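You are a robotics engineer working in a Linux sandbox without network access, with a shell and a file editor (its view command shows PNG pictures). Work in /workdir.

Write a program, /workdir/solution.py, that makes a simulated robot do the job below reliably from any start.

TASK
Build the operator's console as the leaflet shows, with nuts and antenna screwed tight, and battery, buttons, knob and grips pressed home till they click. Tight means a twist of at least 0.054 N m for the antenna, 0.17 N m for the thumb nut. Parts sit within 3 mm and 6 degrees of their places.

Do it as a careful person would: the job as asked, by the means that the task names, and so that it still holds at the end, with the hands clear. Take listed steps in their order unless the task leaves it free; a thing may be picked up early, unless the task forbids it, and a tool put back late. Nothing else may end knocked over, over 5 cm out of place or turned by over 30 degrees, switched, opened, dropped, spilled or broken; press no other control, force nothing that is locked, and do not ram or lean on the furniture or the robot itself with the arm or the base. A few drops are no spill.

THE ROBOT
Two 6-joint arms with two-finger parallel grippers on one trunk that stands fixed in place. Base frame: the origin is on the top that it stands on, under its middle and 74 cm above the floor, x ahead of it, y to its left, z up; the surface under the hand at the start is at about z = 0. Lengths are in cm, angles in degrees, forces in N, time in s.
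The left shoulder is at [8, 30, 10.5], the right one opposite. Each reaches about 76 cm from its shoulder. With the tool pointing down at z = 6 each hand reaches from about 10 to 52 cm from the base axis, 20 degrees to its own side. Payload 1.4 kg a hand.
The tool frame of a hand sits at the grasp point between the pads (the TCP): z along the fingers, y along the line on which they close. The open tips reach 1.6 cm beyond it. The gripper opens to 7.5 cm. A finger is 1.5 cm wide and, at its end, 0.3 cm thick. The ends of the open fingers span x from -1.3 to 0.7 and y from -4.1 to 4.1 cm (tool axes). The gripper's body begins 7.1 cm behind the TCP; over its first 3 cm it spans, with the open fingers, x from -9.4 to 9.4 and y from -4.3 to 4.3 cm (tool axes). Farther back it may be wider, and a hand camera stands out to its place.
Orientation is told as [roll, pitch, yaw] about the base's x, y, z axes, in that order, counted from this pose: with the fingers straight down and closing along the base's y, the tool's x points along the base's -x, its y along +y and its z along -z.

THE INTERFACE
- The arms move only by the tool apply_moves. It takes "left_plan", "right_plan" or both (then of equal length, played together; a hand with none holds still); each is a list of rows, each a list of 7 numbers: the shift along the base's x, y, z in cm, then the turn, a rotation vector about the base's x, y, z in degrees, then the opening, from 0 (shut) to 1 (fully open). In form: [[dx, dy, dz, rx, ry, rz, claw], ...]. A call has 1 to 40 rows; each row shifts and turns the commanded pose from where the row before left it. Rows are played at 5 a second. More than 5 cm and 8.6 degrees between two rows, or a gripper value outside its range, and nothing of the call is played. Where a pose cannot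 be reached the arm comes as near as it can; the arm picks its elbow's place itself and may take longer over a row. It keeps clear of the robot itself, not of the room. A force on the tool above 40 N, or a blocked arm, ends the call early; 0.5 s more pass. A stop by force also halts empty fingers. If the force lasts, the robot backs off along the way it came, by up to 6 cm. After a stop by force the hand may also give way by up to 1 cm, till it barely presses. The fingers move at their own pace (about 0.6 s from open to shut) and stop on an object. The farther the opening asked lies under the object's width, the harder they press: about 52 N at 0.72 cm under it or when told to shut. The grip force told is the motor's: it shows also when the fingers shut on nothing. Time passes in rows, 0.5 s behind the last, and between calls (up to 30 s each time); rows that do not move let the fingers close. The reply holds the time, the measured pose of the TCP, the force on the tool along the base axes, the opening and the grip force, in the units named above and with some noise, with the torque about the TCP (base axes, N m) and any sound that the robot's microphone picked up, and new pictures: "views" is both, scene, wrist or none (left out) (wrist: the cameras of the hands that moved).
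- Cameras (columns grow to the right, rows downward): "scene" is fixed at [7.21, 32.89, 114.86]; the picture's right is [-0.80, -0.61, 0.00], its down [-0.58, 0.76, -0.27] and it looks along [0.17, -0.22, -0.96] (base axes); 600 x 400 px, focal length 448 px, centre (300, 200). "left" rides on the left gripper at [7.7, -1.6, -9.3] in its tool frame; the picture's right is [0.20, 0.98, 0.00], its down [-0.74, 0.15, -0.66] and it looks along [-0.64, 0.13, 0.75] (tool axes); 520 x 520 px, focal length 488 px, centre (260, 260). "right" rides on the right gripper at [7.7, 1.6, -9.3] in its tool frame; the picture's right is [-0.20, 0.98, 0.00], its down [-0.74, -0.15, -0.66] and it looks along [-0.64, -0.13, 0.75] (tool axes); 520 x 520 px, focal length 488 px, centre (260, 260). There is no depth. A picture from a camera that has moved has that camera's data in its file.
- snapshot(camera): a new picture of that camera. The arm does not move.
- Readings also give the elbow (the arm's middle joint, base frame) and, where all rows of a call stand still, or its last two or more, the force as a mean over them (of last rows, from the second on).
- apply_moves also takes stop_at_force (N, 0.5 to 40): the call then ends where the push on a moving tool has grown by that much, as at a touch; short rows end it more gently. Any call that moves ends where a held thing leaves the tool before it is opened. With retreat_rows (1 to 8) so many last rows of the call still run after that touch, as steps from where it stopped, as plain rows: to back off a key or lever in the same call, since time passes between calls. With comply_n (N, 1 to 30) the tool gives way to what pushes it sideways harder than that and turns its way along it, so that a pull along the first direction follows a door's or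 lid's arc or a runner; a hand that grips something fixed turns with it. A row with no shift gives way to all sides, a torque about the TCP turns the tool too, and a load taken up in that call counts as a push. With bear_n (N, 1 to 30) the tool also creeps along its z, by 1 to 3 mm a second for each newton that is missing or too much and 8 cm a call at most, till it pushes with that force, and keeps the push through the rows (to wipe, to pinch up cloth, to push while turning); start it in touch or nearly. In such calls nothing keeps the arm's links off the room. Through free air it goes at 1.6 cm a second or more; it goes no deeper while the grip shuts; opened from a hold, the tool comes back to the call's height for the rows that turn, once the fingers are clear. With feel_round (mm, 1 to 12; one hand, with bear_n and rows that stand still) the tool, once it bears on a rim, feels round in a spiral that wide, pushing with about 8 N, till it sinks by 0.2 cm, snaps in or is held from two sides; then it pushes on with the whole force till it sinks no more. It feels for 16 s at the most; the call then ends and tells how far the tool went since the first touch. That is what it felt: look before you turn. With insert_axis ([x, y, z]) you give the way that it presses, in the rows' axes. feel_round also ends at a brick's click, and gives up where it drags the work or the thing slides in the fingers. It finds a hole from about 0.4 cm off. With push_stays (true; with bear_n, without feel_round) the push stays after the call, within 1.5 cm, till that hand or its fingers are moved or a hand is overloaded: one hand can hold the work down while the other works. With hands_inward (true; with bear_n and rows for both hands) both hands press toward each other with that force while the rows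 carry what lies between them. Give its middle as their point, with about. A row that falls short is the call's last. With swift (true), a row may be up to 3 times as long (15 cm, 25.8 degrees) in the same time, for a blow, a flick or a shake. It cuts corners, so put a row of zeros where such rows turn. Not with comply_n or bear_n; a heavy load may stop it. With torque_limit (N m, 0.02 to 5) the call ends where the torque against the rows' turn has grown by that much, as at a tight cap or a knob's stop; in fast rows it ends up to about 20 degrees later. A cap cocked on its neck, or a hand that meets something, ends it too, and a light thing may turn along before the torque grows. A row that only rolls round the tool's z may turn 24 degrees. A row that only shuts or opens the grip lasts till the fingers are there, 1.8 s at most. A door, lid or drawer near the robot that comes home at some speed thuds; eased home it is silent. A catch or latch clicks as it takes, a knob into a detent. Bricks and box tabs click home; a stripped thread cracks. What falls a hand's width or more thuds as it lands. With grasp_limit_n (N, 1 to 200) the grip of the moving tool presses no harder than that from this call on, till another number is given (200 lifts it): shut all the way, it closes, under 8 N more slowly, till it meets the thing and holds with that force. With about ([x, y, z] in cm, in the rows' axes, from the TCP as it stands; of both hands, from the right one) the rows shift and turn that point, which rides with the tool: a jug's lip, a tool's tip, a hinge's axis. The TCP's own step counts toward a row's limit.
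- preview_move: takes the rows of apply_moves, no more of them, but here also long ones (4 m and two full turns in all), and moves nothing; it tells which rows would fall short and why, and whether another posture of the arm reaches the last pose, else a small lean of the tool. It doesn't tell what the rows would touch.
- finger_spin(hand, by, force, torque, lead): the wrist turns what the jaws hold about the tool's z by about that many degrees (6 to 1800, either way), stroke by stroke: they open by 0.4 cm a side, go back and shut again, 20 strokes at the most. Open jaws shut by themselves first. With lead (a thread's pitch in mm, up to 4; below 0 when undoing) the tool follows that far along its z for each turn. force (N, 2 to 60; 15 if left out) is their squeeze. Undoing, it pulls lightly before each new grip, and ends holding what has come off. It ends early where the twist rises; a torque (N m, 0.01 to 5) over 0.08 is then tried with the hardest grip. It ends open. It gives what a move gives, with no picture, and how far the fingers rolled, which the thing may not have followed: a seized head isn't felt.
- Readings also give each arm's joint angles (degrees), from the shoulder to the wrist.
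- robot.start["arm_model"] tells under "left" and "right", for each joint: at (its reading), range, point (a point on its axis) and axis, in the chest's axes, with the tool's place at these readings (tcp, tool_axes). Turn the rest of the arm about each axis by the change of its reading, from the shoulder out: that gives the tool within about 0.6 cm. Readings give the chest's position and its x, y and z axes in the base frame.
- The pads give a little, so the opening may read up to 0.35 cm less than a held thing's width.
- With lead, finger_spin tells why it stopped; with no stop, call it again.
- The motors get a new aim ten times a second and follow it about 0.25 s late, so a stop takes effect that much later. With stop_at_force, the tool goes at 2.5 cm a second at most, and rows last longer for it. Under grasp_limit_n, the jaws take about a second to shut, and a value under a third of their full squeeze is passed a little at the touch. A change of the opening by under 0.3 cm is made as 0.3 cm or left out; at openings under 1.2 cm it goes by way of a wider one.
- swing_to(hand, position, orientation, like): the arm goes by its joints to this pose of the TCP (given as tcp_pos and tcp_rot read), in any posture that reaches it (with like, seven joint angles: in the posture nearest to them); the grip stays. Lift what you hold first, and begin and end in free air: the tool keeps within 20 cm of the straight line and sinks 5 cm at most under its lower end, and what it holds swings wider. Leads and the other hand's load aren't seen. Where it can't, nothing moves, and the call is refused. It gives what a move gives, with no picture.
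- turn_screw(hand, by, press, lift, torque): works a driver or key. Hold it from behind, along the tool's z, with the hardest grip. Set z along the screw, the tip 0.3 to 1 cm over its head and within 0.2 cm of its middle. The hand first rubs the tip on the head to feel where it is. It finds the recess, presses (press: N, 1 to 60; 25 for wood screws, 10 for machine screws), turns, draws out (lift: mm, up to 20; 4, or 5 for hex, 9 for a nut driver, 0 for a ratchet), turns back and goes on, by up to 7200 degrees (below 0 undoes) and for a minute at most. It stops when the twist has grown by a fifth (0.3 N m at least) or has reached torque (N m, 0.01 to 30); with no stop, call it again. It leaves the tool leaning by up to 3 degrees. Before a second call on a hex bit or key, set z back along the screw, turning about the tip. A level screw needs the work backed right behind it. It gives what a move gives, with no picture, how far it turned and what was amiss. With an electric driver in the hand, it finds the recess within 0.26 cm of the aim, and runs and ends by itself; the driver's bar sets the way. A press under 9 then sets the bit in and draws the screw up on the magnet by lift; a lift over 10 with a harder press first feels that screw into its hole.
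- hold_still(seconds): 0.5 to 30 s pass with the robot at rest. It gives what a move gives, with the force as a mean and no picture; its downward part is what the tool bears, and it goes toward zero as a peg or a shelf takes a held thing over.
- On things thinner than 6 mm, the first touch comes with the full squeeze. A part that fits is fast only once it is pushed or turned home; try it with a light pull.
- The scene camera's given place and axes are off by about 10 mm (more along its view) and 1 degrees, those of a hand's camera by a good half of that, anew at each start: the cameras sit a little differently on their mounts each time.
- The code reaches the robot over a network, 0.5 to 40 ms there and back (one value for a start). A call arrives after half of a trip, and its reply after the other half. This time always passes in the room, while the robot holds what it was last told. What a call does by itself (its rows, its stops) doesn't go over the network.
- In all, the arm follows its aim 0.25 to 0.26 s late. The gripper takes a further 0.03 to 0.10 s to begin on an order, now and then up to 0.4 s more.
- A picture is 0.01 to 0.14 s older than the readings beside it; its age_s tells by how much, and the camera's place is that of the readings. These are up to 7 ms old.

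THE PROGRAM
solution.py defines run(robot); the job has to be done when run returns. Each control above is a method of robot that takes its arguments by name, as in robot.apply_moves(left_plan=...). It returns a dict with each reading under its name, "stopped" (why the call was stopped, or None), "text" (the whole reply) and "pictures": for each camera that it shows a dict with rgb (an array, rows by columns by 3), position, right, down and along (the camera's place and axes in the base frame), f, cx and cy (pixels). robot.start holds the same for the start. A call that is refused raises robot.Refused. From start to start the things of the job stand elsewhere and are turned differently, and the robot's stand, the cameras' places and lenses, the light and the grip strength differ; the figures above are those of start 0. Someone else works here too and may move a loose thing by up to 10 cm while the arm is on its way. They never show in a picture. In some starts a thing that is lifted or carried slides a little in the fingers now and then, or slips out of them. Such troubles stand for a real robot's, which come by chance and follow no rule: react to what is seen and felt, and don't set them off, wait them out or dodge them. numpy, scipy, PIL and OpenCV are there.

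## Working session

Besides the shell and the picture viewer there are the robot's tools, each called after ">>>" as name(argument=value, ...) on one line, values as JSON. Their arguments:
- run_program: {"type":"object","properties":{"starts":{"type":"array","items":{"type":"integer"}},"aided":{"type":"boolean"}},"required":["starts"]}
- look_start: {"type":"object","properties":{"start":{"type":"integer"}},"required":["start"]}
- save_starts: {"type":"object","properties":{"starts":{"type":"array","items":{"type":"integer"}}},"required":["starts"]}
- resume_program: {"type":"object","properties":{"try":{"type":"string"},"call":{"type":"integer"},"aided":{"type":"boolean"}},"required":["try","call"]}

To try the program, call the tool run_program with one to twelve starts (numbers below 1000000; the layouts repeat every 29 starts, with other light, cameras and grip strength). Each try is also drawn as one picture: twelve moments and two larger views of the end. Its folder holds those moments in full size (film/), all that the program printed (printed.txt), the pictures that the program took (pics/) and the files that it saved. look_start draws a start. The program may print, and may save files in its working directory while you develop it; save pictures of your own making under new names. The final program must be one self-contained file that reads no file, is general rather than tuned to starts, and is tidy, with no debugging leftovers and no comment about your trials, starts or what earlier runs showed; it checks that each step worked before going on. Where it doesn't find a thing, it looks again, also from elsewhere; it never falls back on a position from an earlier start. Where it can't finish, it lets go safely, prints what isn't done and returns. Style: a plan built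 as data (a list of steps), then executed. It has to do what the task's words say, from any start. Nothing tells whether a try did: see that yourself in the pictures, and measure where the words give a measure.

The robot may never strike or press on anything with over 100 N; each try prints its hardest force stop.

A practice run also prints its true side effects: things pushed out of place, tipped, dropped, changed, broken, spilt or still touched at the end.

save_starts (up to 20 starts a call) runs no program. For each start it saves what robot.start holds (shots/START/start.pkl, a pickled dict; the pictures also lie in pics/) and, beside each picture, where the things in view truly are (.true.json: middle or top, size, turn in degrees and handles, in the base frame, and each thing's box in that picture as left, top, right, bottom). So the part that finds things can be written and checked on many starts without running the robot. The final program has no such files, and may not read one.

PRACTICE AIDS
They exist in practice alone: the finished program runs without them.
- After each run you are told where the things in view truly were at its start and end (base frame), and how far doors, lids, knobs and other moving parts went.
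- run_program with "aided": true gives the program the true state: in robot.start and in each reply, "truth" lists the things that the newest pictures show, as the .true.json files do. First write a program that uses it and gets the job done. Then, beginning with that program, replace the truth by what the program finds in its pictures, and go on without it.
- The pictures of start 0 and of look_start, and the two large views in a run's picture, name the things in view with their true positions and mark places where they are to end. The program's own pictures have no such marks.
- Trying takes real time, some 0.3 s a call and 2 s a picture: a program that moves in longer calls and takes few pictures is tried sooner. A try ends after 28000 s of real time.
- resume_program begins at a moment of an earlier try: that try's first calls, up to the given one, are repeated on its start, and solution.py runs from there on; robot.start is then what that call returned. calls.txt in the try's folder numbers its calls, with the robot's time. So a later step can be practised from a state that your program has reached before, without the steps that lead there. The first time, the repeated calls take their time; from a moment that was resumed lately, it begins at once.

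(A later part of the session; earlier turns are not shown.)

```bash
cd /workdir; wc -l src/*.py; cat src/i_job.py
```

```text
  151 src/a_geom.py
  148 src/b_parts.py
  242 src/c_vision.py
   77 src/d_arm.py
  304 src/e_world.py
  241 src/f_hand.py
  168 src/g_paths.py
  143 src/h_plan.py
  403 src/i_job.py
 1877 total
# ----------------------------------------------------------------------------------------------
# The job
# ----------------------------------------------------------------------------------------------

LOOKOUTS = [(31, 8), (13, 11), (46, 8), (47, 26), (33, 25), (22, 32), (13, 50), (30, 46), (47, 44), (44, 58), (28, 60)]
PITCH, IDLE_TWIST = 0.1, 0.05


class Job:
    def __init__(self, robot):
        self.robot, self.world = robot, World()
        self.arms = [Arm(robot, self.world, name) for name in ("left", "right")]
        self.wall = max(45, robot.start["left_tcp_pos"][1] + 8)

    def begin(self):
        for arm in self.arms:
            self.look(arm, self.robot.start)
            arm.swing(arm.q)
        self.survey(lambda: all(thing.known for thing in self.world.things))

    def room(self, arm, but=None):
        return Room(arm, self.wall, but)

    def look(self, arm, reply=None):
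        reply = reply if reply and arm.name in reply.get("pictures", {}) else self.robot.snapshot(camera=arm.name)
        look = Look(self.world, arm, reply["pictures"][arm.name])
        look.track_all()
        if arm.held and not look.holding:
            shown(look)  #dbg
            raise Trouble("the part has moved in the fingers")
        look.discover()
        if self.world.case.known:
            self.wall = self.world.frame(self.world.case)[1, 3] + 58
        shown(look)  #dbg
        return look

    def cloud(self, arm):
        cloud = hand_cloud(max(arm.opening, arm.claw * WIDEST))
        return np.vstack([cloud, part_cloud(arm.held.kind, arm.grip())]) if arm.held else cloud

    def drive(self, arm, goal, level=CRUISE, **options):
        room, cloud = self.room(arm), self.cloud(arm)
        path = room.route(arm.link, goal, cloud, level)
        if path is None:
            first, second = room.route(arm.link, PARK, cloud, level), room.route(PARK, goal, cloud, level)
            if first is None or second is None:
                raise Trouble("there is no free way for the arm")
            path = first + second
        return arm.move(path, **options)

    def park(self, arm, turns=(45, 25, 0)):
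        """Folds an arm away, turned outward as far as the wall allows."""
        postures = PARK - arm.side * np.outer(turns, np.eye(6)[0])
        goal = postures[np.append(self.room(arm).clearance(postures, self.cloud(arm))[:-1] > 2.5, True).argmax()]
        if np.abs(arm.link - goal).max() > 5:
            try:
                self.drive(arm, goal)
            except Trouble:
                if arm.held or arm.height(PAD) < 6:
                    raise
                arm.swing(goal)

    def travel(self, arm, goal, level=CRUISE):
        """Moves an arm to a posture, with the other one out of the way, and looks."""
        self.park(self.arms[arm is self.arms[0]])
        return self.look(arm, self.drive(arm, goal, level, views="wrist"))

    def view(self, spot, distance=34.0):
        """Looks down on a spot of the table with the nearer hand."""
        spot = np.array([*spot[:2], 0.0])
        for arm in sorted(self.arms, key=lambda one: -one.side * spot[1])[:1 if abs(spot[1]) > 12 else 2]:
            for reach in (distance, 0.85 * distance, 1.15 * distance):
                posture = self.room(arm).viewpoint(spot, reach)
                if posture is not None:
                    arm.claw = 1.0
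                    with suppress(Trouble):
                        return self.travel(arm, posture)
        note("NO VIEW", spot)  #dbg
        return None

    def survey(self, done, shift=0.0):
        """Looks over the table, side by side and from the middle outward, until done() says so."""
        for side in (1, -1):
            for x, y in LOOKOUTS:
                middle = self.world.state[self.world.case.slots[1]] if self.world.case.known else 0
                if done():
                    return
                if abs(side * y - middle) < 56:
                    self.view([x + shift, side * (y + shift)])

    def find(self, name):
        """The loose things of a kind; looks again, closer and from elsewhere, until there is one."""
        world = self.world
        for shift in (0, -5, 4):
            hints = sorted((hint for hint in world.hints if hint[1] == name), key=lambda hint: -hint[0])
            world.hints = [hint for hint in world.hints if hint[1] != name]
            for _, _, place in hints[:4]:
                if not world.loose(name):
                    self.view(place, 27)
            self.survey(lambda: world.loose(name), shift)
            if world.loose(name):
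                return world.loose(name)
        raise Trouble(f"the {name} is nowhere to be seen")

    def base(self, step):
        """The thing that a step's part goes onto, and the part's place on it."""
        bases = [thing for thing in self.world.things if thing.kind.name == step.base and (thing.step or step.base == "case")]
        base = min(bases, key=lambda thing: norm(np.subtract(step.place, thing.step.place)) if thing.step else 0)
        return base, np.subtract(step.place, base.step.place if base.step else 0)

    def seat(self, step):
        base, place = self.base(step)
        return self.world.ground(base) @ pose([*place, step.seat])

    def home_in(self, arm, target, point, gap, tolerance, lever=0.0):
        """Hovers gap above the pose target(), so that lowering the shoulder alone lands a point of the tool there."""
        look = None
        for count in range(7):
            goal = target()
            height = carry(goal, point)[2]
            miss = norm(arm.miss(goal, point, lever))
            tilt = tilt_of(goal @ inv(arm.tool(arm.lowered(arm.link, point, height))))
            astray = miss > (0.5 if lever else 0.75) or tilt > 3 + 0.5 * count
            note("  home", miss * 10, "over", arm.height(point) - height, "tilt", tilt)  #dbg
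            if look and not astray and miss < 1.3 * tolerance and arm.height(point) > height + 0.15:
                break
            if astray:
                hover = arm.lowered(arm.posture(goal, arm.link)[0], point, height + gap)
                arm.move(self.room(arm).column(hover, arm.height(point) - height - gap)[::-1], 0.3)
            if not -0.25 < arm.height(point) - height - gap < 0.45:
                arm.sink(point, height + gap)
            if look:
                with suppress(Unreachable):
                    arm.trim(goal, point, lever, tolerance)
            look = self.look(arm)
        return look

    def pick(self, thing, grip):
        arm, world, kind = grip.arm, self.world, thing.kind
        before = world.frame(thing)
        thing.failures.append((self.arms.index(arm), (before @ grip.tool)[:3, :3]))
        arm.claw = grip.opening / WIDEST
        above = self.room(arm).column(arm.posture(before @ grip.tool)[0], 6.5)[-1]
        look = self.travel(arm, above)
        if thing not in look.seen:
            world.lose(thing, before[:2, 3])
        if thing not in look.seen or norm((world.frame(thing) - before)[:2, 3]) > 2:
            thing.failures = thing.failures[:-1]
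            raise Trouble(f"the {kind.name} is not where it was")

        def target():
            return world.frame(thing) @ grip.tool

        if np.isinf(rate(self.room(arm, thing), target(), grip.opening, 1.5, -0.1)):
            raise Trouble(f"something is in the way of the {kind.name}")
        self.home_in(arm, target, PAD, 0.6, 0.08, 2.0 if kind.period else 0.0)
        self.look(arm, arm.settle(PAD, carry(target(), PAD)[2], views="wrist"))
        arm.pinch(thing)
        if not kind.period:
            world.state[thing.slots[2]] += yaw_of(inv(world.frame(thing)) @ arm.tool() @ pose(axes=DOWN))
        look = Look(world, arm, self.robot.snapshot(camera=arm.name)["pictures"][arm.name])
        if not look.track(thing, 0.15) or abs(arm.opening - grip.width) > (1.1 if kind.soft else 0.6):
            raise Trouble(f"the fingers have not taken the {kind.name} properly")
        arm.held, arm.hold, thing.known = thing, inv(arm.camera()) @ world.frame(thing), False
        arm.felt = np.zeros(3)
        note("GRIP", kind.name, arm.name, "opening", arm.opening, "pad in part", carry(inv(arm.grip()), PAD), "off", step_of(inv(grip.tool) @ inv(arm.grip())))  #dbg
        shown(look)  #dbg

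    def bring(self, arm, frame, rise):
        """Carries the held part to rise above a pose or one that is as good; returns the turn between the two."""
        kind = arm.held.kind
        turns = np.array([pose(yaw=yaw) for yaw in range(0, 360, kind.period or 10)])
        for _ in range(4):
            room, grip = self.room(arm), arm.grip()
            tools = frame @ turns @ inv(grip)
            costs = np.min([rate(room, pose(UP * lift) @ tools, arm.opening + LET_GO, min(rise, 2.5) - lift) + 20 * lift
                            for lift in (0, 0.4)], axis=0)
            if not np.isfinite(costs.min()):
                raise Trouble("the hand cannot get there with this grip")
            if kind.tight:
                costs -= 0.2 * np.cumprod([np.roll(np.isfinite(costs), count) for count in range(20)], axis=0).sum(0)
            best = costs.argmin()
            self.travel(arm, room.column(arm.posture(tools[best])[0], rise)[-1], 3)
            if norm(step_of(inv(grip) @ arm.grip()) / [1, 1, 1, 10, 10, 10]) < 0.5:
                return turns[best]
        raise Trouble("the part keeps sliding in the fingers")

    def let_go(self, arm):
        """Opens the fingers, rises and looks down."""
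        arm.held = None
        if arm.pinching:
            arm.spread(LET_GO + (arm.pinching.kind.widths[0] if arm.pinching.kind.soft else arm.opening + 0.2))
        return self.look(arm, arm.move(self.room(arm).column(arm.link, 6.5)[1:], 0.4, views="wrist"))

    def set_down(self, arm, frame):
        thing = arm.held
        frame = frame @ self.bring(arm, frame, 2.5)
        point = arm.grip()[:3, 3]
        arm.move(self.room(arm).column(arm.posture(frame @ inv(arm.grip()), arm.link)[0], 2)[::-1], 0.2, False)
        arm.sink(point, -0.2, 2)
        arm.relax()
        there = arm.tool() @ arm.grip()
        self.world.put(thing, [*there[:2, 3], yaw_of(there)], (0.3, 0.3, 3))
        self.let_go(arm)

    def plan(self, step):
        """The best way to a step's seat for one of its parts; where there is none, the parts get a closer look."""
        for gape in GAPES:
            things = [thing for thing in self.world.things if thing.step == step] or self.find(step.part)
            if any(feet_near(self.world.frame(thing)) for thing in things):
                for arm in self.arms:
                    self.park(arm)
            plan = min((Planner([self.room(arm, thing) for arm in self.arms], thing, self.seat(step), step, gape)
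                        for thing in things), key=lambda one: one.cost)
            note("PLAN", step.part, plan.cost, plan.grip.arm.name, plan.frame[:2, 3], "lean", np.degrees(np.arcsin(-plan.grip.tool[2, :2])), None if plan.relay is None else plan.relay[:2, 3], gape)  #dbg
            if np.isfinite(plan.cost):
                return plan
            self.view(plan.frame[:2, 3], 27)
        raise Trouble(f"no grip suits the {step.part}")

    def fetch(self, step):
        """Takes a step's part in a grip with which it can be fitted; returns the arm that has it."""
        for _ in range(3):
            plan = self.plan(step)
            self.pick(plan.thing, plan.grip)
            if plan.relay is None:
                return plan.grip.arm
            self.set_down(plan.grip.arm, plan.relay)
        raise Trouble(f"the {step.part} cannot be brought to its place")

    def engage(self, arm, step):
        """Brings the held part into its pocket or onto its pin."""
        thing, depth = arm.held, step.entry - step.seat
        lever = min(thing.kind.shape.size / 2.7, 11) if thing.kind.period else 0.0
        turned = self.bring(arm, self.seat(step), max(step.entry + 1.8, step.gate + 2.4) - step.seat)

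        def target(height=step.entry):
            return self.seat(step) @ turned @ pose(UP * (height - step.seat)) @ inv(arm.grip())

        def touch(aside, tolerance, reach, force):
            """Comes down on the entry and tells how far under it the part seems to have got."""
            point = arm.grip()[:3, 3]
            self.home_in(arm, lambda: target() @ pose(aside), point, 0.6, tolerance, lever)
            arm.sink(point, step.entry - reach, force)
            self.look(arm, arm.play([arm.aim] * 2, views="wrist"))
            note("SUNK", step.part, aside, "below entry", step.entry - arm.height(point), step_of(inv(self.seat(step) @ turned) @ arm.tool() @ arm.grip()))  #dbg
            tell(self, arm.reply, [step.part])  #dbg
            return step.entry - arm.height(point)

        def back_off(under):
            ray = unit(arm.hold[:3, 3])
            arm.felt += ray * under / (arm.camera()[2, :3] @ ray)
            arm.sink(arm.grip()[:3, 3], step.entry + 0.7)

        least, arm.clicked = 0.55 * min(depth, 0.9), False
        if step.gate:
            self.home_in(arm, lambda: target(step.gate), arm.grip()[:3, 3], 1.1, 0.15, lever)
            arm.sink(arm.grip()[:3, 3], step.gate - 0.7)
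        if step.base != "case" or step.action == "screw":
            back_off(touch([0, 0.55, 0], 0.12, 0.5, 3))
            least = 0.2
        for _ in range(5):
            under = touch([0, 0, 0], 0.05, 0.4 if step.action == "screw" else 0.8, 4)
            if under > least or arm.clicked:
                base, place = self.base(step)
                spreads = (0.06, 0.06, 0.3 + 0.8 / max(lever, 1))
                self.world.put(thing, [*place, yaw_of(turned)], spreads, pose(UP * (step.entry - under)), base)
                thing.step, thing.known = step, False
                return
            back_off(under)
            least = 0.2
        raise Trouble(f"the {step.part} does not go in")

    def lay(self, arm, step):
        point = arm.grip()[:3, 3]
        reply = arm.push(point, max(arm.height(point) - step.seat, 0), 3)
        note("PUSH lay", step_of(inv(self.seat(step)) @ arm.tool() @ arm.grip()), reply[arm.name + "_force"])  #dbg
        tell(self, reply, [step.part])  #dbg

    def press(self, arm, step):
        for force in (8, 14, 20):
            if arm.clicked:
                return
            reply = arm.push(arm.grip()[:3, 3], 0.2, force)
            note("PUSH", force, step_of(inv(self.seat(step)) @ arm.tool() @ arm.grip()), reply[arm.name + "_force"])  #dbg
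            tell(self, reply, [step.part])  #dbg
        if not arm.clicked:
            raise Trouble(f"the {step.part} does not click")

    def stroke(self, arm, point, twists, enough, pace):
        """Turns what the hand grips as far as the wrist goes, a little at a time; returns the angle and the twist."""
        postures, done, twist = arm.orbit(arm.tool(), carry(arm.tool(), point), -1)[1:], 0, 0.0
        while done < len(postures) and twist < enough:
            part = postures[done:done + (1 if twist > 0.05 else pace)]
            twists.append(arm.move(part, 0.95, False)[arm.name + "_torque"][2])
            done, twist = done + len(part), twists[-1] - np.median(twists)
            note("SPUN", done * NOTCH, "twist", twist, twists[-1], arm.reply[arm.name + "_force"], "pad", arm.height(PAD))  #dbg
            tell(self, arm.reply, ["thumb nut", "antenna"])  #dbg
        return done * NOTCH, twist

    def regrip(self, arm, thing):
        """Opens the fingers round a part on its thread, turns them back and shuts them again."""
        width, height = arm.opening, thing.rest[2, 3] + thing.kind.level
        arm.relax()
        arm.held = None
        arm.spread(width + 2.0)

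        def target():
            yaw = yaw_of(arm.tool() @ pose(axes=DOWN))
            return pose([*self.world.ground(thing)[:2, 3], height], turn([0, 0, yaw]) @ DOWN) @ pose(-PAD)

        look = self.look(arm, arm.move(arm.orbit(target(), carry(target(), PAD), 1), free=False, views="wrist"))
        note("SPUN back", carry(arm.tool(), PAD) - carry(target(), PAD), "rest", thing.rest[2, 3])  #dbg
        look.gauge(thing)  #dbg
        if abs(arm.height(PAD) - height) > 0.25:
            arm.settle(PAD, height)
        arm.trim(target(), PAD, 0, 0.15)
        arm.pinch(thing)
        note("SPUN grip", carry(arm.tool(), PAD) - carry(target(), PAD), arm.opening)  #dbg
        if abs(arm.opening - width) > 0.35:
            raise Trouble(f"the fingers have missed the {thing.kind.name}")

    def screw(self, arm, step):
        thing, point, twists = arm.held, arm.grip()[:3, 3], [IDLE_TWIST] * 5
        enough, height = thing.kind.tight + 0.11, thing.rest[2, 3]
        arm.relax()
        for _ in range(50):
            angle, twist = self.stroke(arm, point, twists, enough, 4 if height > step.seat + 0.17 else 2)
            height -= PITCH * angle / 360
            thing.rest[2, 3], point = max(height, step.seat), PAD
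            note("STROKE", angle, height, twist)  #dbg
            if twist >= enough:
                return
            if height < step.seat - 0.5:
                break
            self.regrip(arm, thing)
        raise Trouble(f"the {step.part} does not get tight")

    def leave(self, arm, thing):
        """Lets go of a fitted part and checks, by how far the hand got and by a picture, that it is down on its seat."""
        step = thing.step
        felt = arm.height(arm.grip()[:3, 3]) - step.seat if step.action == "lay" else 0.0
        arm.relax()
        look = self.let_go(arm)
        thing.rest[2, 3], thing.known = step.seat, True
        match = look.gauge(thing)
        if match.edges < 0.45:
            match = (self.view(self.seat(step)[:2, 3], 30) or look).gauge(thing)
        if match.edges < 0.3 and step.action == "lay":
            self.world.lose(thing, self.seat(step)[:2, 3])
            raise Trouble(f"the {step.part} is not in its place")
        if felt + match.step[2] > 0.8:
            raise Trouble(f"the {step.part} is not down on its seat")

    def install(self, step):
        """Does one step of the plan, anew from what is seen where something goes wrong; tells whether it is done."""
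        for _ in range(8):
            try:
                arm = self.fetch(step)
                thing = arm.held
                if not thing.step:
                    self.engage(arm, step)
                getattr(self, step.action)(arm, step)
                self.leave(arm, thing)
                tell(self, arm.reply, [step.part])  #dbg
                note("DONE", step.part)  #dbg
                return True
            except (Trouble, self.robot.Refused) as trouble:
                note("TROUBLE", str(trouble))  #dbg
                self.recover(step)
        return False

    def recover(self, step):
        """Leaves the hands empty and in free air."""
        for arm in self.arms:
            thing = arm.held
            if arm.pinching:
                with suppress(Trouble):
                    arm.relax()
            if thing and not thing.step and arm.opening > 0.5:
                places = free_places(self.room(arm), thing.kind, [arm], arm.tool()[:2, 3])
                for frame in [*islice(places, 6), self.world.ground(thing)]:
                    with suppress(Trouble):
                        self.set_down(arm, frame)
                        break
            elif thing and not thing.step:
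                self.world.lose(thing, arm.tool()[:2, 3])
            if arm.pinching or arm.height(PAD) < CRUISE:
                with suppress(Trouble):
                    self.let_go(arm)
        for thing in self.world.things:
            thing.known |= thing.step == step


def run(robot):
    job, undone = Job(robot), list(PLAN)
    job.begin()
    while undone and job.install(undone[0]):
        undone.pop(0)
    for arm in job.arms:
        with suppress(Trouble, robot.Refused):
            job.park(arm)
    print("Not done: " + ", ".join(step.part for step in undone) if undone else "The console is built.")
```

```bash
cd /workdir; cat src/e_world.py
```

```text
# ----------------------------------------------------------------------------------------------
# The world: one Kalman filter holds the errors of both arms and the places of all things
# ----------------------------------------------------------------------------------------------

OFFSETS, SLACK, MOUNT, STAND = (np.arange(6) + 6 * part for part in range(4))
ARM_DOUBT = np.r_[[2, 2, 2, 2.5, 2.5, 3], [0.08, 0.04, 0.05, 0.08, 0.08, 0.1],
                  [0.45, 0.45, 0.8, 0.5, 0.5, 0.5], [0.25, 0.25, 0.5, 0.5, 0.8, 0.1]]
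FLAT = [0, 1, 5]


class Thing:
    """Its place is x, y and yaw on the table or, once fitted, in the case; rest is its pose on that place."""

    def __init__(self, kind, slots):
        self.kind, self.slots = kind, slots
        self.rest, self.parent, self.step, self.known = np.eye(4), None, None, False
        self.failures = []


class World:
    def __init__(self):
        kinds = [kind for kind in KINDS.values() for _ in range(kind.count)]
        first = 2 * len(ARM_DOUBT)
        self.things = [Thing(kind, first + 3 * number + np.arange(3)) for number, kind in enumerate(kinds)]
        self.case, self.hints = self.things[0], []
        self.cov = np.diag(np.r_[ARM_DOUBT, ARM_DOUBT, np.ones(3 * len(kinds))] ** 2)
        self.state = np.zeros(len(self.cov))

    def forget(self, slots, values, spreads):
        self.cov[slots, :] = self.cov[:, slots] = 0
        self.state[slots], self.cov[slots, slots] = values, np.square(spreads)

    def loosen(self, slots, spreads):
        self.cov[slots, slots] += np.square(spreads)

    def put(self, thing, place, spreads=(3, 3, 20), rest=None, parent=None):
        thing.rest, thing.parent, thing.known = np.eye(4) if rest is None else rest, parent, True
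        thing.failures = []
        self.forget(thing.slots, place, spreads)

    def lose(self, thing, near):
        """A thing is not where it was thought to be; the search for it will begin near that place."""
        thing.known, thing.parent, thing.step = False, None, None
        self.hints.append((2.0, thing.kind.name, near))

    def ground(self, thing):
        x, y, yaw = self.state[thing.slots]
        return (self.ground(thing.parent) if thing.parent else np.eye(4)) @ pose([x, y, 0], yaw=yaw)

    def frame(self, thing):
        return self.ground(thing) @ thing.rest

    def loose(self, name):
        return [thing for thing in self.things if thing.kind.name == name and thing.known and not thing.parent]

    def slopes(self, arm, frame, thing=None):
        """How the pose of a frame, as the arm's camera sees it, changes with each entry of the state."""
        slopes = np.zeros((6, len(self.state)))
        _, pivots, axes = arm.chain.links(arm.true(arm.link))
        local = inv(frame) @ arm.stand()
        axes = axes @ local[:3, :3].T
        joints = np.c_[np.radians(np.cross(carry(local, pivots), axes)), axes].T
        slopes[:, arm.slots] = -np.c_[joints, joints, transfer(frame, arm.camera()), transfer(frame, arm.stand())]
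        while thing:
            about = self.ground(thing) @ pose(yaw=-self.state[thing.slots[2]])
            slopes[:, thing.slots] = transfer(frame, about)[:, FLAT]
            thing = thing.parent
        return slopes

    def learn(self, slopes, doubt, step, gained):
        """Takes in a fit that began with this doubt and moved its pose by step."""
        link = self.cov @ slopes.T
        self.state += link @ np.linalg.solve(doubt, step)
        self.cov -= link @ np.linalg.solve(np.eye(6) + gained @ doubt, gained) @ link.T
        self.cov = (self.cov + self.cov.T) / 2


def model_doubt(shape, frame):
    """What a fit cannot tell, because a shape is never quite the thing: mostly its distance and its tilt."""
    ray = carry(inv(frame), [0, 0, 0]) - shape.middle
    doubt = np.diag(np.r_[[0.012] * 3, [0.06 + 1.5 / shape.size] * 3] ** 2)
    doubt[:3, :3] += np.outer(ray, ray) * (0.002 + 0.025 / shape.size) ** 2
    return doubt


class Match:
    """A shape fitted to a picture, from a guess with the given doubt."""

    def __init__(self, picture, shape, guess, doubt, others, start=None):
        self.doubt = doubt + model_doubt(shape, guess)
        ray = carry(guess, shape.middle) @ guess[:3, :3]
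        blur = picture.focal / max(norm(ray), 8) * np.sqrt(np.linalg.eigvalsh(doubt[:3, :3])[-1])
        deep = 3 * np.sqrt(unit(ray) @ doubt[:3, :3] @ unit(ray))
        if start is not None:
            start = slide(picture, shape, start, 10, deep, others)[0]
        elif blur > 2.5:
            start = slide(picture, shape, guess, 3 * blur, deep, others)[0]
        self.frame, self.edges, self.gained = fit(picture, shape, guess, self.doubt, others, start)
        self.step = step_of(inv(guess) @ self.frame)
        self.surprise = float(self.step @ np.linalg.solve(self.doubt, self.step))
        self.sight = Sight(picture, shape, self.frame, others)
        self.merit = self.edges * self.sight.likeness * np.exp(-self.surprise / 60)
        self.good = self.edges > 0.5 and self.sight.likeness > 0.15 and self.surprise < 30

    def convinces(self, kind):
        """Whether the fit is good enough for a thing that was not expected there."""
        if not self.good or self.merit < 0.38 or self.sight.likeness < 0.4:
            return False
        if kind.shape.size > 10:
            return self.sight.area > (10000 if kind.period else 3000)
        return self.edges > 0.58 and self.sight.share > 0.7 and self.sight.alone > 0.4


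class Look:
    """Brings the world up to date with one picture of a hand's camera."""

    def __init__(self, world, arm, data):
        self.world, self.arm, self.seen, self.holding = world, arm, {}, False
        self.picture = picture = Picture(data, arm.gain)
        arm.gain, picture.up = picture.gain, arm.camera()[2, :3]
        world.forget(arm.slots[SLACK], 0, ARM_DOUBT[SLACK])
        world.loosen(arm.slots[OFFSETS], [0.02] * 6)
        world.loosen(world.case.slots, [0.02, 0.02, 0.05])
        hand = fingers(arm.opening)
        if not arm.mounted:
            self.find_fingers(hand)
        picture.hand = [(hand, inv(arm.mount()))]
        if arm.held:
            self.holding = self.follow_held()
            picture.hand.append((arm.held.kind.pinched(arm.opening), arm.hold))

    def body(self, thing):
        shape = thing.kind.pinched(self.arm.opening) if thing is self.arm.pinching else thing.kind.shape
        return shape, inv(self.arm.camera()) @ self.world.frame(thing)

    def around(self, shape, frame, things):
        """Those of the things that overlap a shape in the picture."""
        box = self.picture.frames(shape, frame)
        bodies = [self.body(thing) for thing in things if thing.known and box]
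        boxes = [self.picture.frames(*body) for body in bodies]
        return [body for body, other in zip(bodies, boxes)
                if other and (other[0] < box[1] + 10).all() and (other[1] > box[0] - 10).all()]

    def find_fingers(self, hand):
        """Where the fingers appear tells how the camera sits on the hand."""
        slopes = np.zeros((6, len(self.world.state)))
        slopes[:, self.arm.slots[MOUNT]] = -transfer(np.eye(4), self.arm.mount())
        match = Match(self.picture, hand, inv(self.arm.mount()), slopes @ self.world.cov @ slopes.T, [])
        note("fingers", self.arm.name, match.edges, match.surprise, match.step)  #dbg
        if match.edges > 0.62 and match.surprise < 30:
            self.world.learn(slopes, match.doubt, match.step, match.gained)
            self.arm.mounted = True

    def follow_held(self):
        """Checks that the part is still in the fingers, and takes note where it has slid in them."""
        arm = self.arm
        shape = arm.held.kind.pinched(arm.opening)
        others = self.around(shape, arm.hold, self.world.things)
        about = transfer(arm.grip(), pose(PAD))
        match = None
        for scale in (1, 4):
            doubt = about @ np.diag((scale * np.array([0.03, 0.02, 0.08, 0.3, 2.0, 0.3])) ** 2) @ about.T
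            wider = Match(self.picture, shape, arm.hold, doubt, others)
            note("  held", scale, "edges", wider.edges, "like", wider.sight.likeness, "surprise", wider.surprise, wider.step)  #dbg
            if not match or (wider.edges > match.edges + 0.12 and wider.surprise < 30):
                match = wider
            if match.edges > 0.75:
                break
        corners = [self.picture.project(carry(frame, shape.corners)) for frame in (arm.hold, match.frame)]
        drift = np.linalg.norm(corners[0] - corners[1], axis=1)[self.picture.inside(corners[0])].mean()
        if match.edges > 0.5 and drift > 2.2:
            note("SLID", shape.size, drift, match.step)  #dbg
            arm.hold = match.frame
        return match.edges > 0.2 and arm.opening > 0.5

    def track(self, thing, shift=0.0, start=None):
        """Fits a known thing where it should be, or within shift of that; forgets it where it has gone."""
        world = self.world
        shape, frame = self.body(thing)
        others = self.around(shape, frame, [other for other in world.things if other is not thing])
        sight = Sight(self.picture, shape, frame, others)
        least = 0 if thing.parent and shape.size > 8 else 0.3 if shift else 0.5
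        if sight.area < 200 or (sight.share < least and sight.area < 5000) or norm(frame[:3, 3]) > 65:
            return False
        slopes = world.slopes(self.arm, world.frame(thing), thing)
        spreads = np.array([shift, shift, min(10, 60 / shape.size) * shift])
        leeway = slopes[:, thing.slots] * spreads
        match = Match(self.picture, shape, frame, slopes @ world.cov @ slopes.T + leeway @ leeway.T, others, start)
        note("  track", thing.kind.name, shift, "edges", match.edges, "like", match.sight.likeness, "surprise", match.surprise, "share", sight.share, "bare", sight.bare, match.step[:3], match.good)  #dbg
        if match.good:
            world.loosen(thing.slots, spreads)
            world.learn(slopes, match.doubt, match.step, match.gained)
            self.seen[thing] = match
        elif not shift and not thing.parent:
            return self.track(thing, 0.7)
        elif sight.bare > 0.6 and not thing.parent and thing is not world.case:
            thing.known = False
        return match.good

    def gauge(self, thing):
        """Fits a part that may not be down on its seat."""
        shape, frame = self.body(thing)
        slopes = self.world.slopes(self.arm, self.world.frame(thing), thing)
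        doubt = slopes @ self.world.cov @ slopes.T + np.diag(np.square([0, 0, 0.3, 2, 2, 0]))
        others = self.around(shape, frame, [other for other in self.world.things if other is not thing])
        match = Match(self.picture, shape, frame, doubt, others)
        note("GAUGE", thing.kind.name, "edges", match.edges, "like", match.sight.likeness, "surprise", match.surprise, "share", match.sight.share, match.step)  #dbg
        return match

    def track_all(self):
        for thing in self.world.things:
            if thing.known and self.picture.frames(*self.body(thing)):
                self.track(thing)

    def on_table(self, pixels, height):
        camera = self.arm.camera()
        rays = self.picture.rays(pixels) @ camera[:3, :3].T
        return camera[:3, 3] + rays * (height - camera[2, 3]) / np.minimum(rays[..., 2:], -0.05)

    def height_doubt(self):
        slopes = self.world.slopes(self.arm, pose(self.on_table(self.picture.centre, 0)))[2]
        return np.sqrt(slopes @ self.world.cov @ slopes)

    def place_of(self, frame, rest):
        """The place on the table that a pose in the camera's frame stands for."""
        ground = frame @ inv(rest)
        return [*self.on_table(self.picture.project(ground[:3, 3]), 0)[:2], yaw_of(self.arm.camera() @ ground)]

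    def blobs(self):
        """The patches that are neither table nor anything seen, largest first, each with its outline."""
        picture = self.picture
        taken = picture.cover([*picture.hand, *(self.body(thing) for thing in self.seen)])
        taken = cv2.dilate(taken, np.ones((9, 9), np.uint8)) > 0
        mask = cv2.morphologyEx((~picture.bare & ~taken).astype(np.uint8), cv2.MORPH_OPEN, np.ones((3, 3), np.uint8))
        free = cv2.erode((~taken).astype(np.uint8), np.ones((5, 5), np.uint8), borderValue=0) > 0
        count, labels, stats, _ = cv2.connectedComponentsWithStats(mask)
        for number in sorted(range(1, count), key=lambda number: -stats[number, 4]):
            if stats[number, 4] > 120:
                blob = (labels == number).astype(np.uint8)
                outline = max(cv2.findContours(blob, cv2.RETR_EXTERNAL, cv2.CHAIN_APPROX_NONE)[0], key=len)[:, 0]
                yield np.argwhere(blob)[:, ::-1], outline, free[outline[:, 1], outline[:, 0]]

    def guesses(self, kind, pixels, outline, free):
        """The poses, in the camera's frame, in which a thing of this kind could have made the patch."""
        shape, whole, deep = kind.shape, free.mean() > 0.9, 2.5 * self.height_doubt()
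        chords = np.roll(self.on_table(outline, 1), -8, 0) - self.on_table(outline, 1)
        square = np.degrees(np.angle(((chords[:, 0] + 1j * chords[:, 1]) ** 4)[free & np.roll(free, -8)].sum())) / 4
        for rest in [np.eye(4)]:
            middle = carry(rest, shape.middle)
            spot = self.on_table(pixels.mean(0), 0.7 * middle[2])
            yaws = square + np.arange(0, kind.period or 1, 90)
            for yaw in np.r_[yaws - 22, yaws, yaws + 22] if kind.period and shape.size < 16 else yaws:
                frame = inv(self.arm.camera()) @ pose([*spot[:2], 0], yaw=yaw) @ pose([*-middle[:2], 0]) @ rest
                area = Sight(self.picture, shape, frame).area
                if (0.3 if whole else 0.2) * area < len(pixels) < 2.2 * area:
                    reach = shape.size * (0.18 if whole else 0.32) * self.picture.focal / norm(frame[:3, 3])
                    yield *slide(self.picture, shape, frame, reach, deep), rest

    def identify(self, kind, pixels, outline, free):
        """The best fits of a kind to a patch, or to what the patch has of its colours, each with its rest."""
        every = len(pixels) // 1500 + 1
        colours = self.picture.smooth[pixels[::every, 1], pixels[::every, 0]]
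        similar = np.repeat(likeness(colours[:, None], 0.85 * kind.palette).max(1) > 0.4, every)[:len(pixels)]
        pixels = pixels if similar.mean() > 0.55 else pixels[similar]
        if len(pixels) < 120:
            return
        for frame, _, rest in sorted(self.guesses(kind, pixels, outline, free), key=lambda guess: -guess[1])[:3]:
            x, y, yaw = self.place_of(frame, rest)
            ground = pose([x, y, 0], yaw=yaw)
            slopes = self.world.slopes(self.arm, ground @ rest)
            leeway = transfer(ground @ rest, ground)[:, FLAT] * [0.5, 0.5, min(12, 80 / kind.shape.size)]
            doubt = slopes @ self.world.cov @ slopes.T + leeway @ leeway.T
            frame = inv(self.arm.camera()) @ ground @ rest
            yield Match(self.picture, kind.shape, frame, doubt, self.around(kind.shape, frame, self.seen), frame), rest

    def discover(self):
        """Finds out what the patches are that nothing accounts for."""
        tried = set()
        while blob := next((blob for blob in self.blobs() if len(blob[0]) not in tried), None):
            tried.add(len(blob[0]))
            if norm(self.on_table(blob[0].mean(0), 0) - self.arm.camera()[:3, 3]) < 60:
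                self.explain(blob)

    def explain(self, blob):
        world, found = self.world, []
        for kind in KINDS.values():
            missing = [thing for thing in world.things if thing.kind is kind and thing not in self.seen
                       and not thing.parent and thing is not self.arm.held]
            if missing:
                found += [(match, rest, missing) for match, rest in self.identify(kind, *blob)]
        note(" blob", len(blob[0]), self.on_table(blob[0].mean(0), 0)[:2], [(e[2][0].kind.name, f'{e[0].merit:.2f} {e[0].edges:.2f} {e[0].sight.share:.2f}') for e in sorted(found, key=lambda e: -e[0].merit)[:3]])  #dbg
        match, rest, missing = max(found, key=lambda entry: entry[0].merit, default=(None, None, None))
        if not match:
            return
        kind, place = missing[0].kind, self.place_of(match.frame, rest)
        rival = max((entry[0].merit for entry in found if entry[2][0].kind is not kind), default=0)
        askew = kind.name == "leaflet" and abs(wrap(place[2] + 90)) > 30
        if match.convinces(kind) and match.merit > 1.25 * rival and not askew:
            thing = min(missing, key=lambda one: norm(world.state[one.slots[:2]] - place[:2]) if one.known else 3)
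            note(" FOUND", thing.kind.name, np.array(place), thing.known and world.state[thing.slots])  #dbg
            world.put(thing, place, (10, 10, 60), rest)
            self.track(thing, start=match.frame)
        elif match.merit > 0.15:
            world.hints.append((match.merit, kind.name, place))
```

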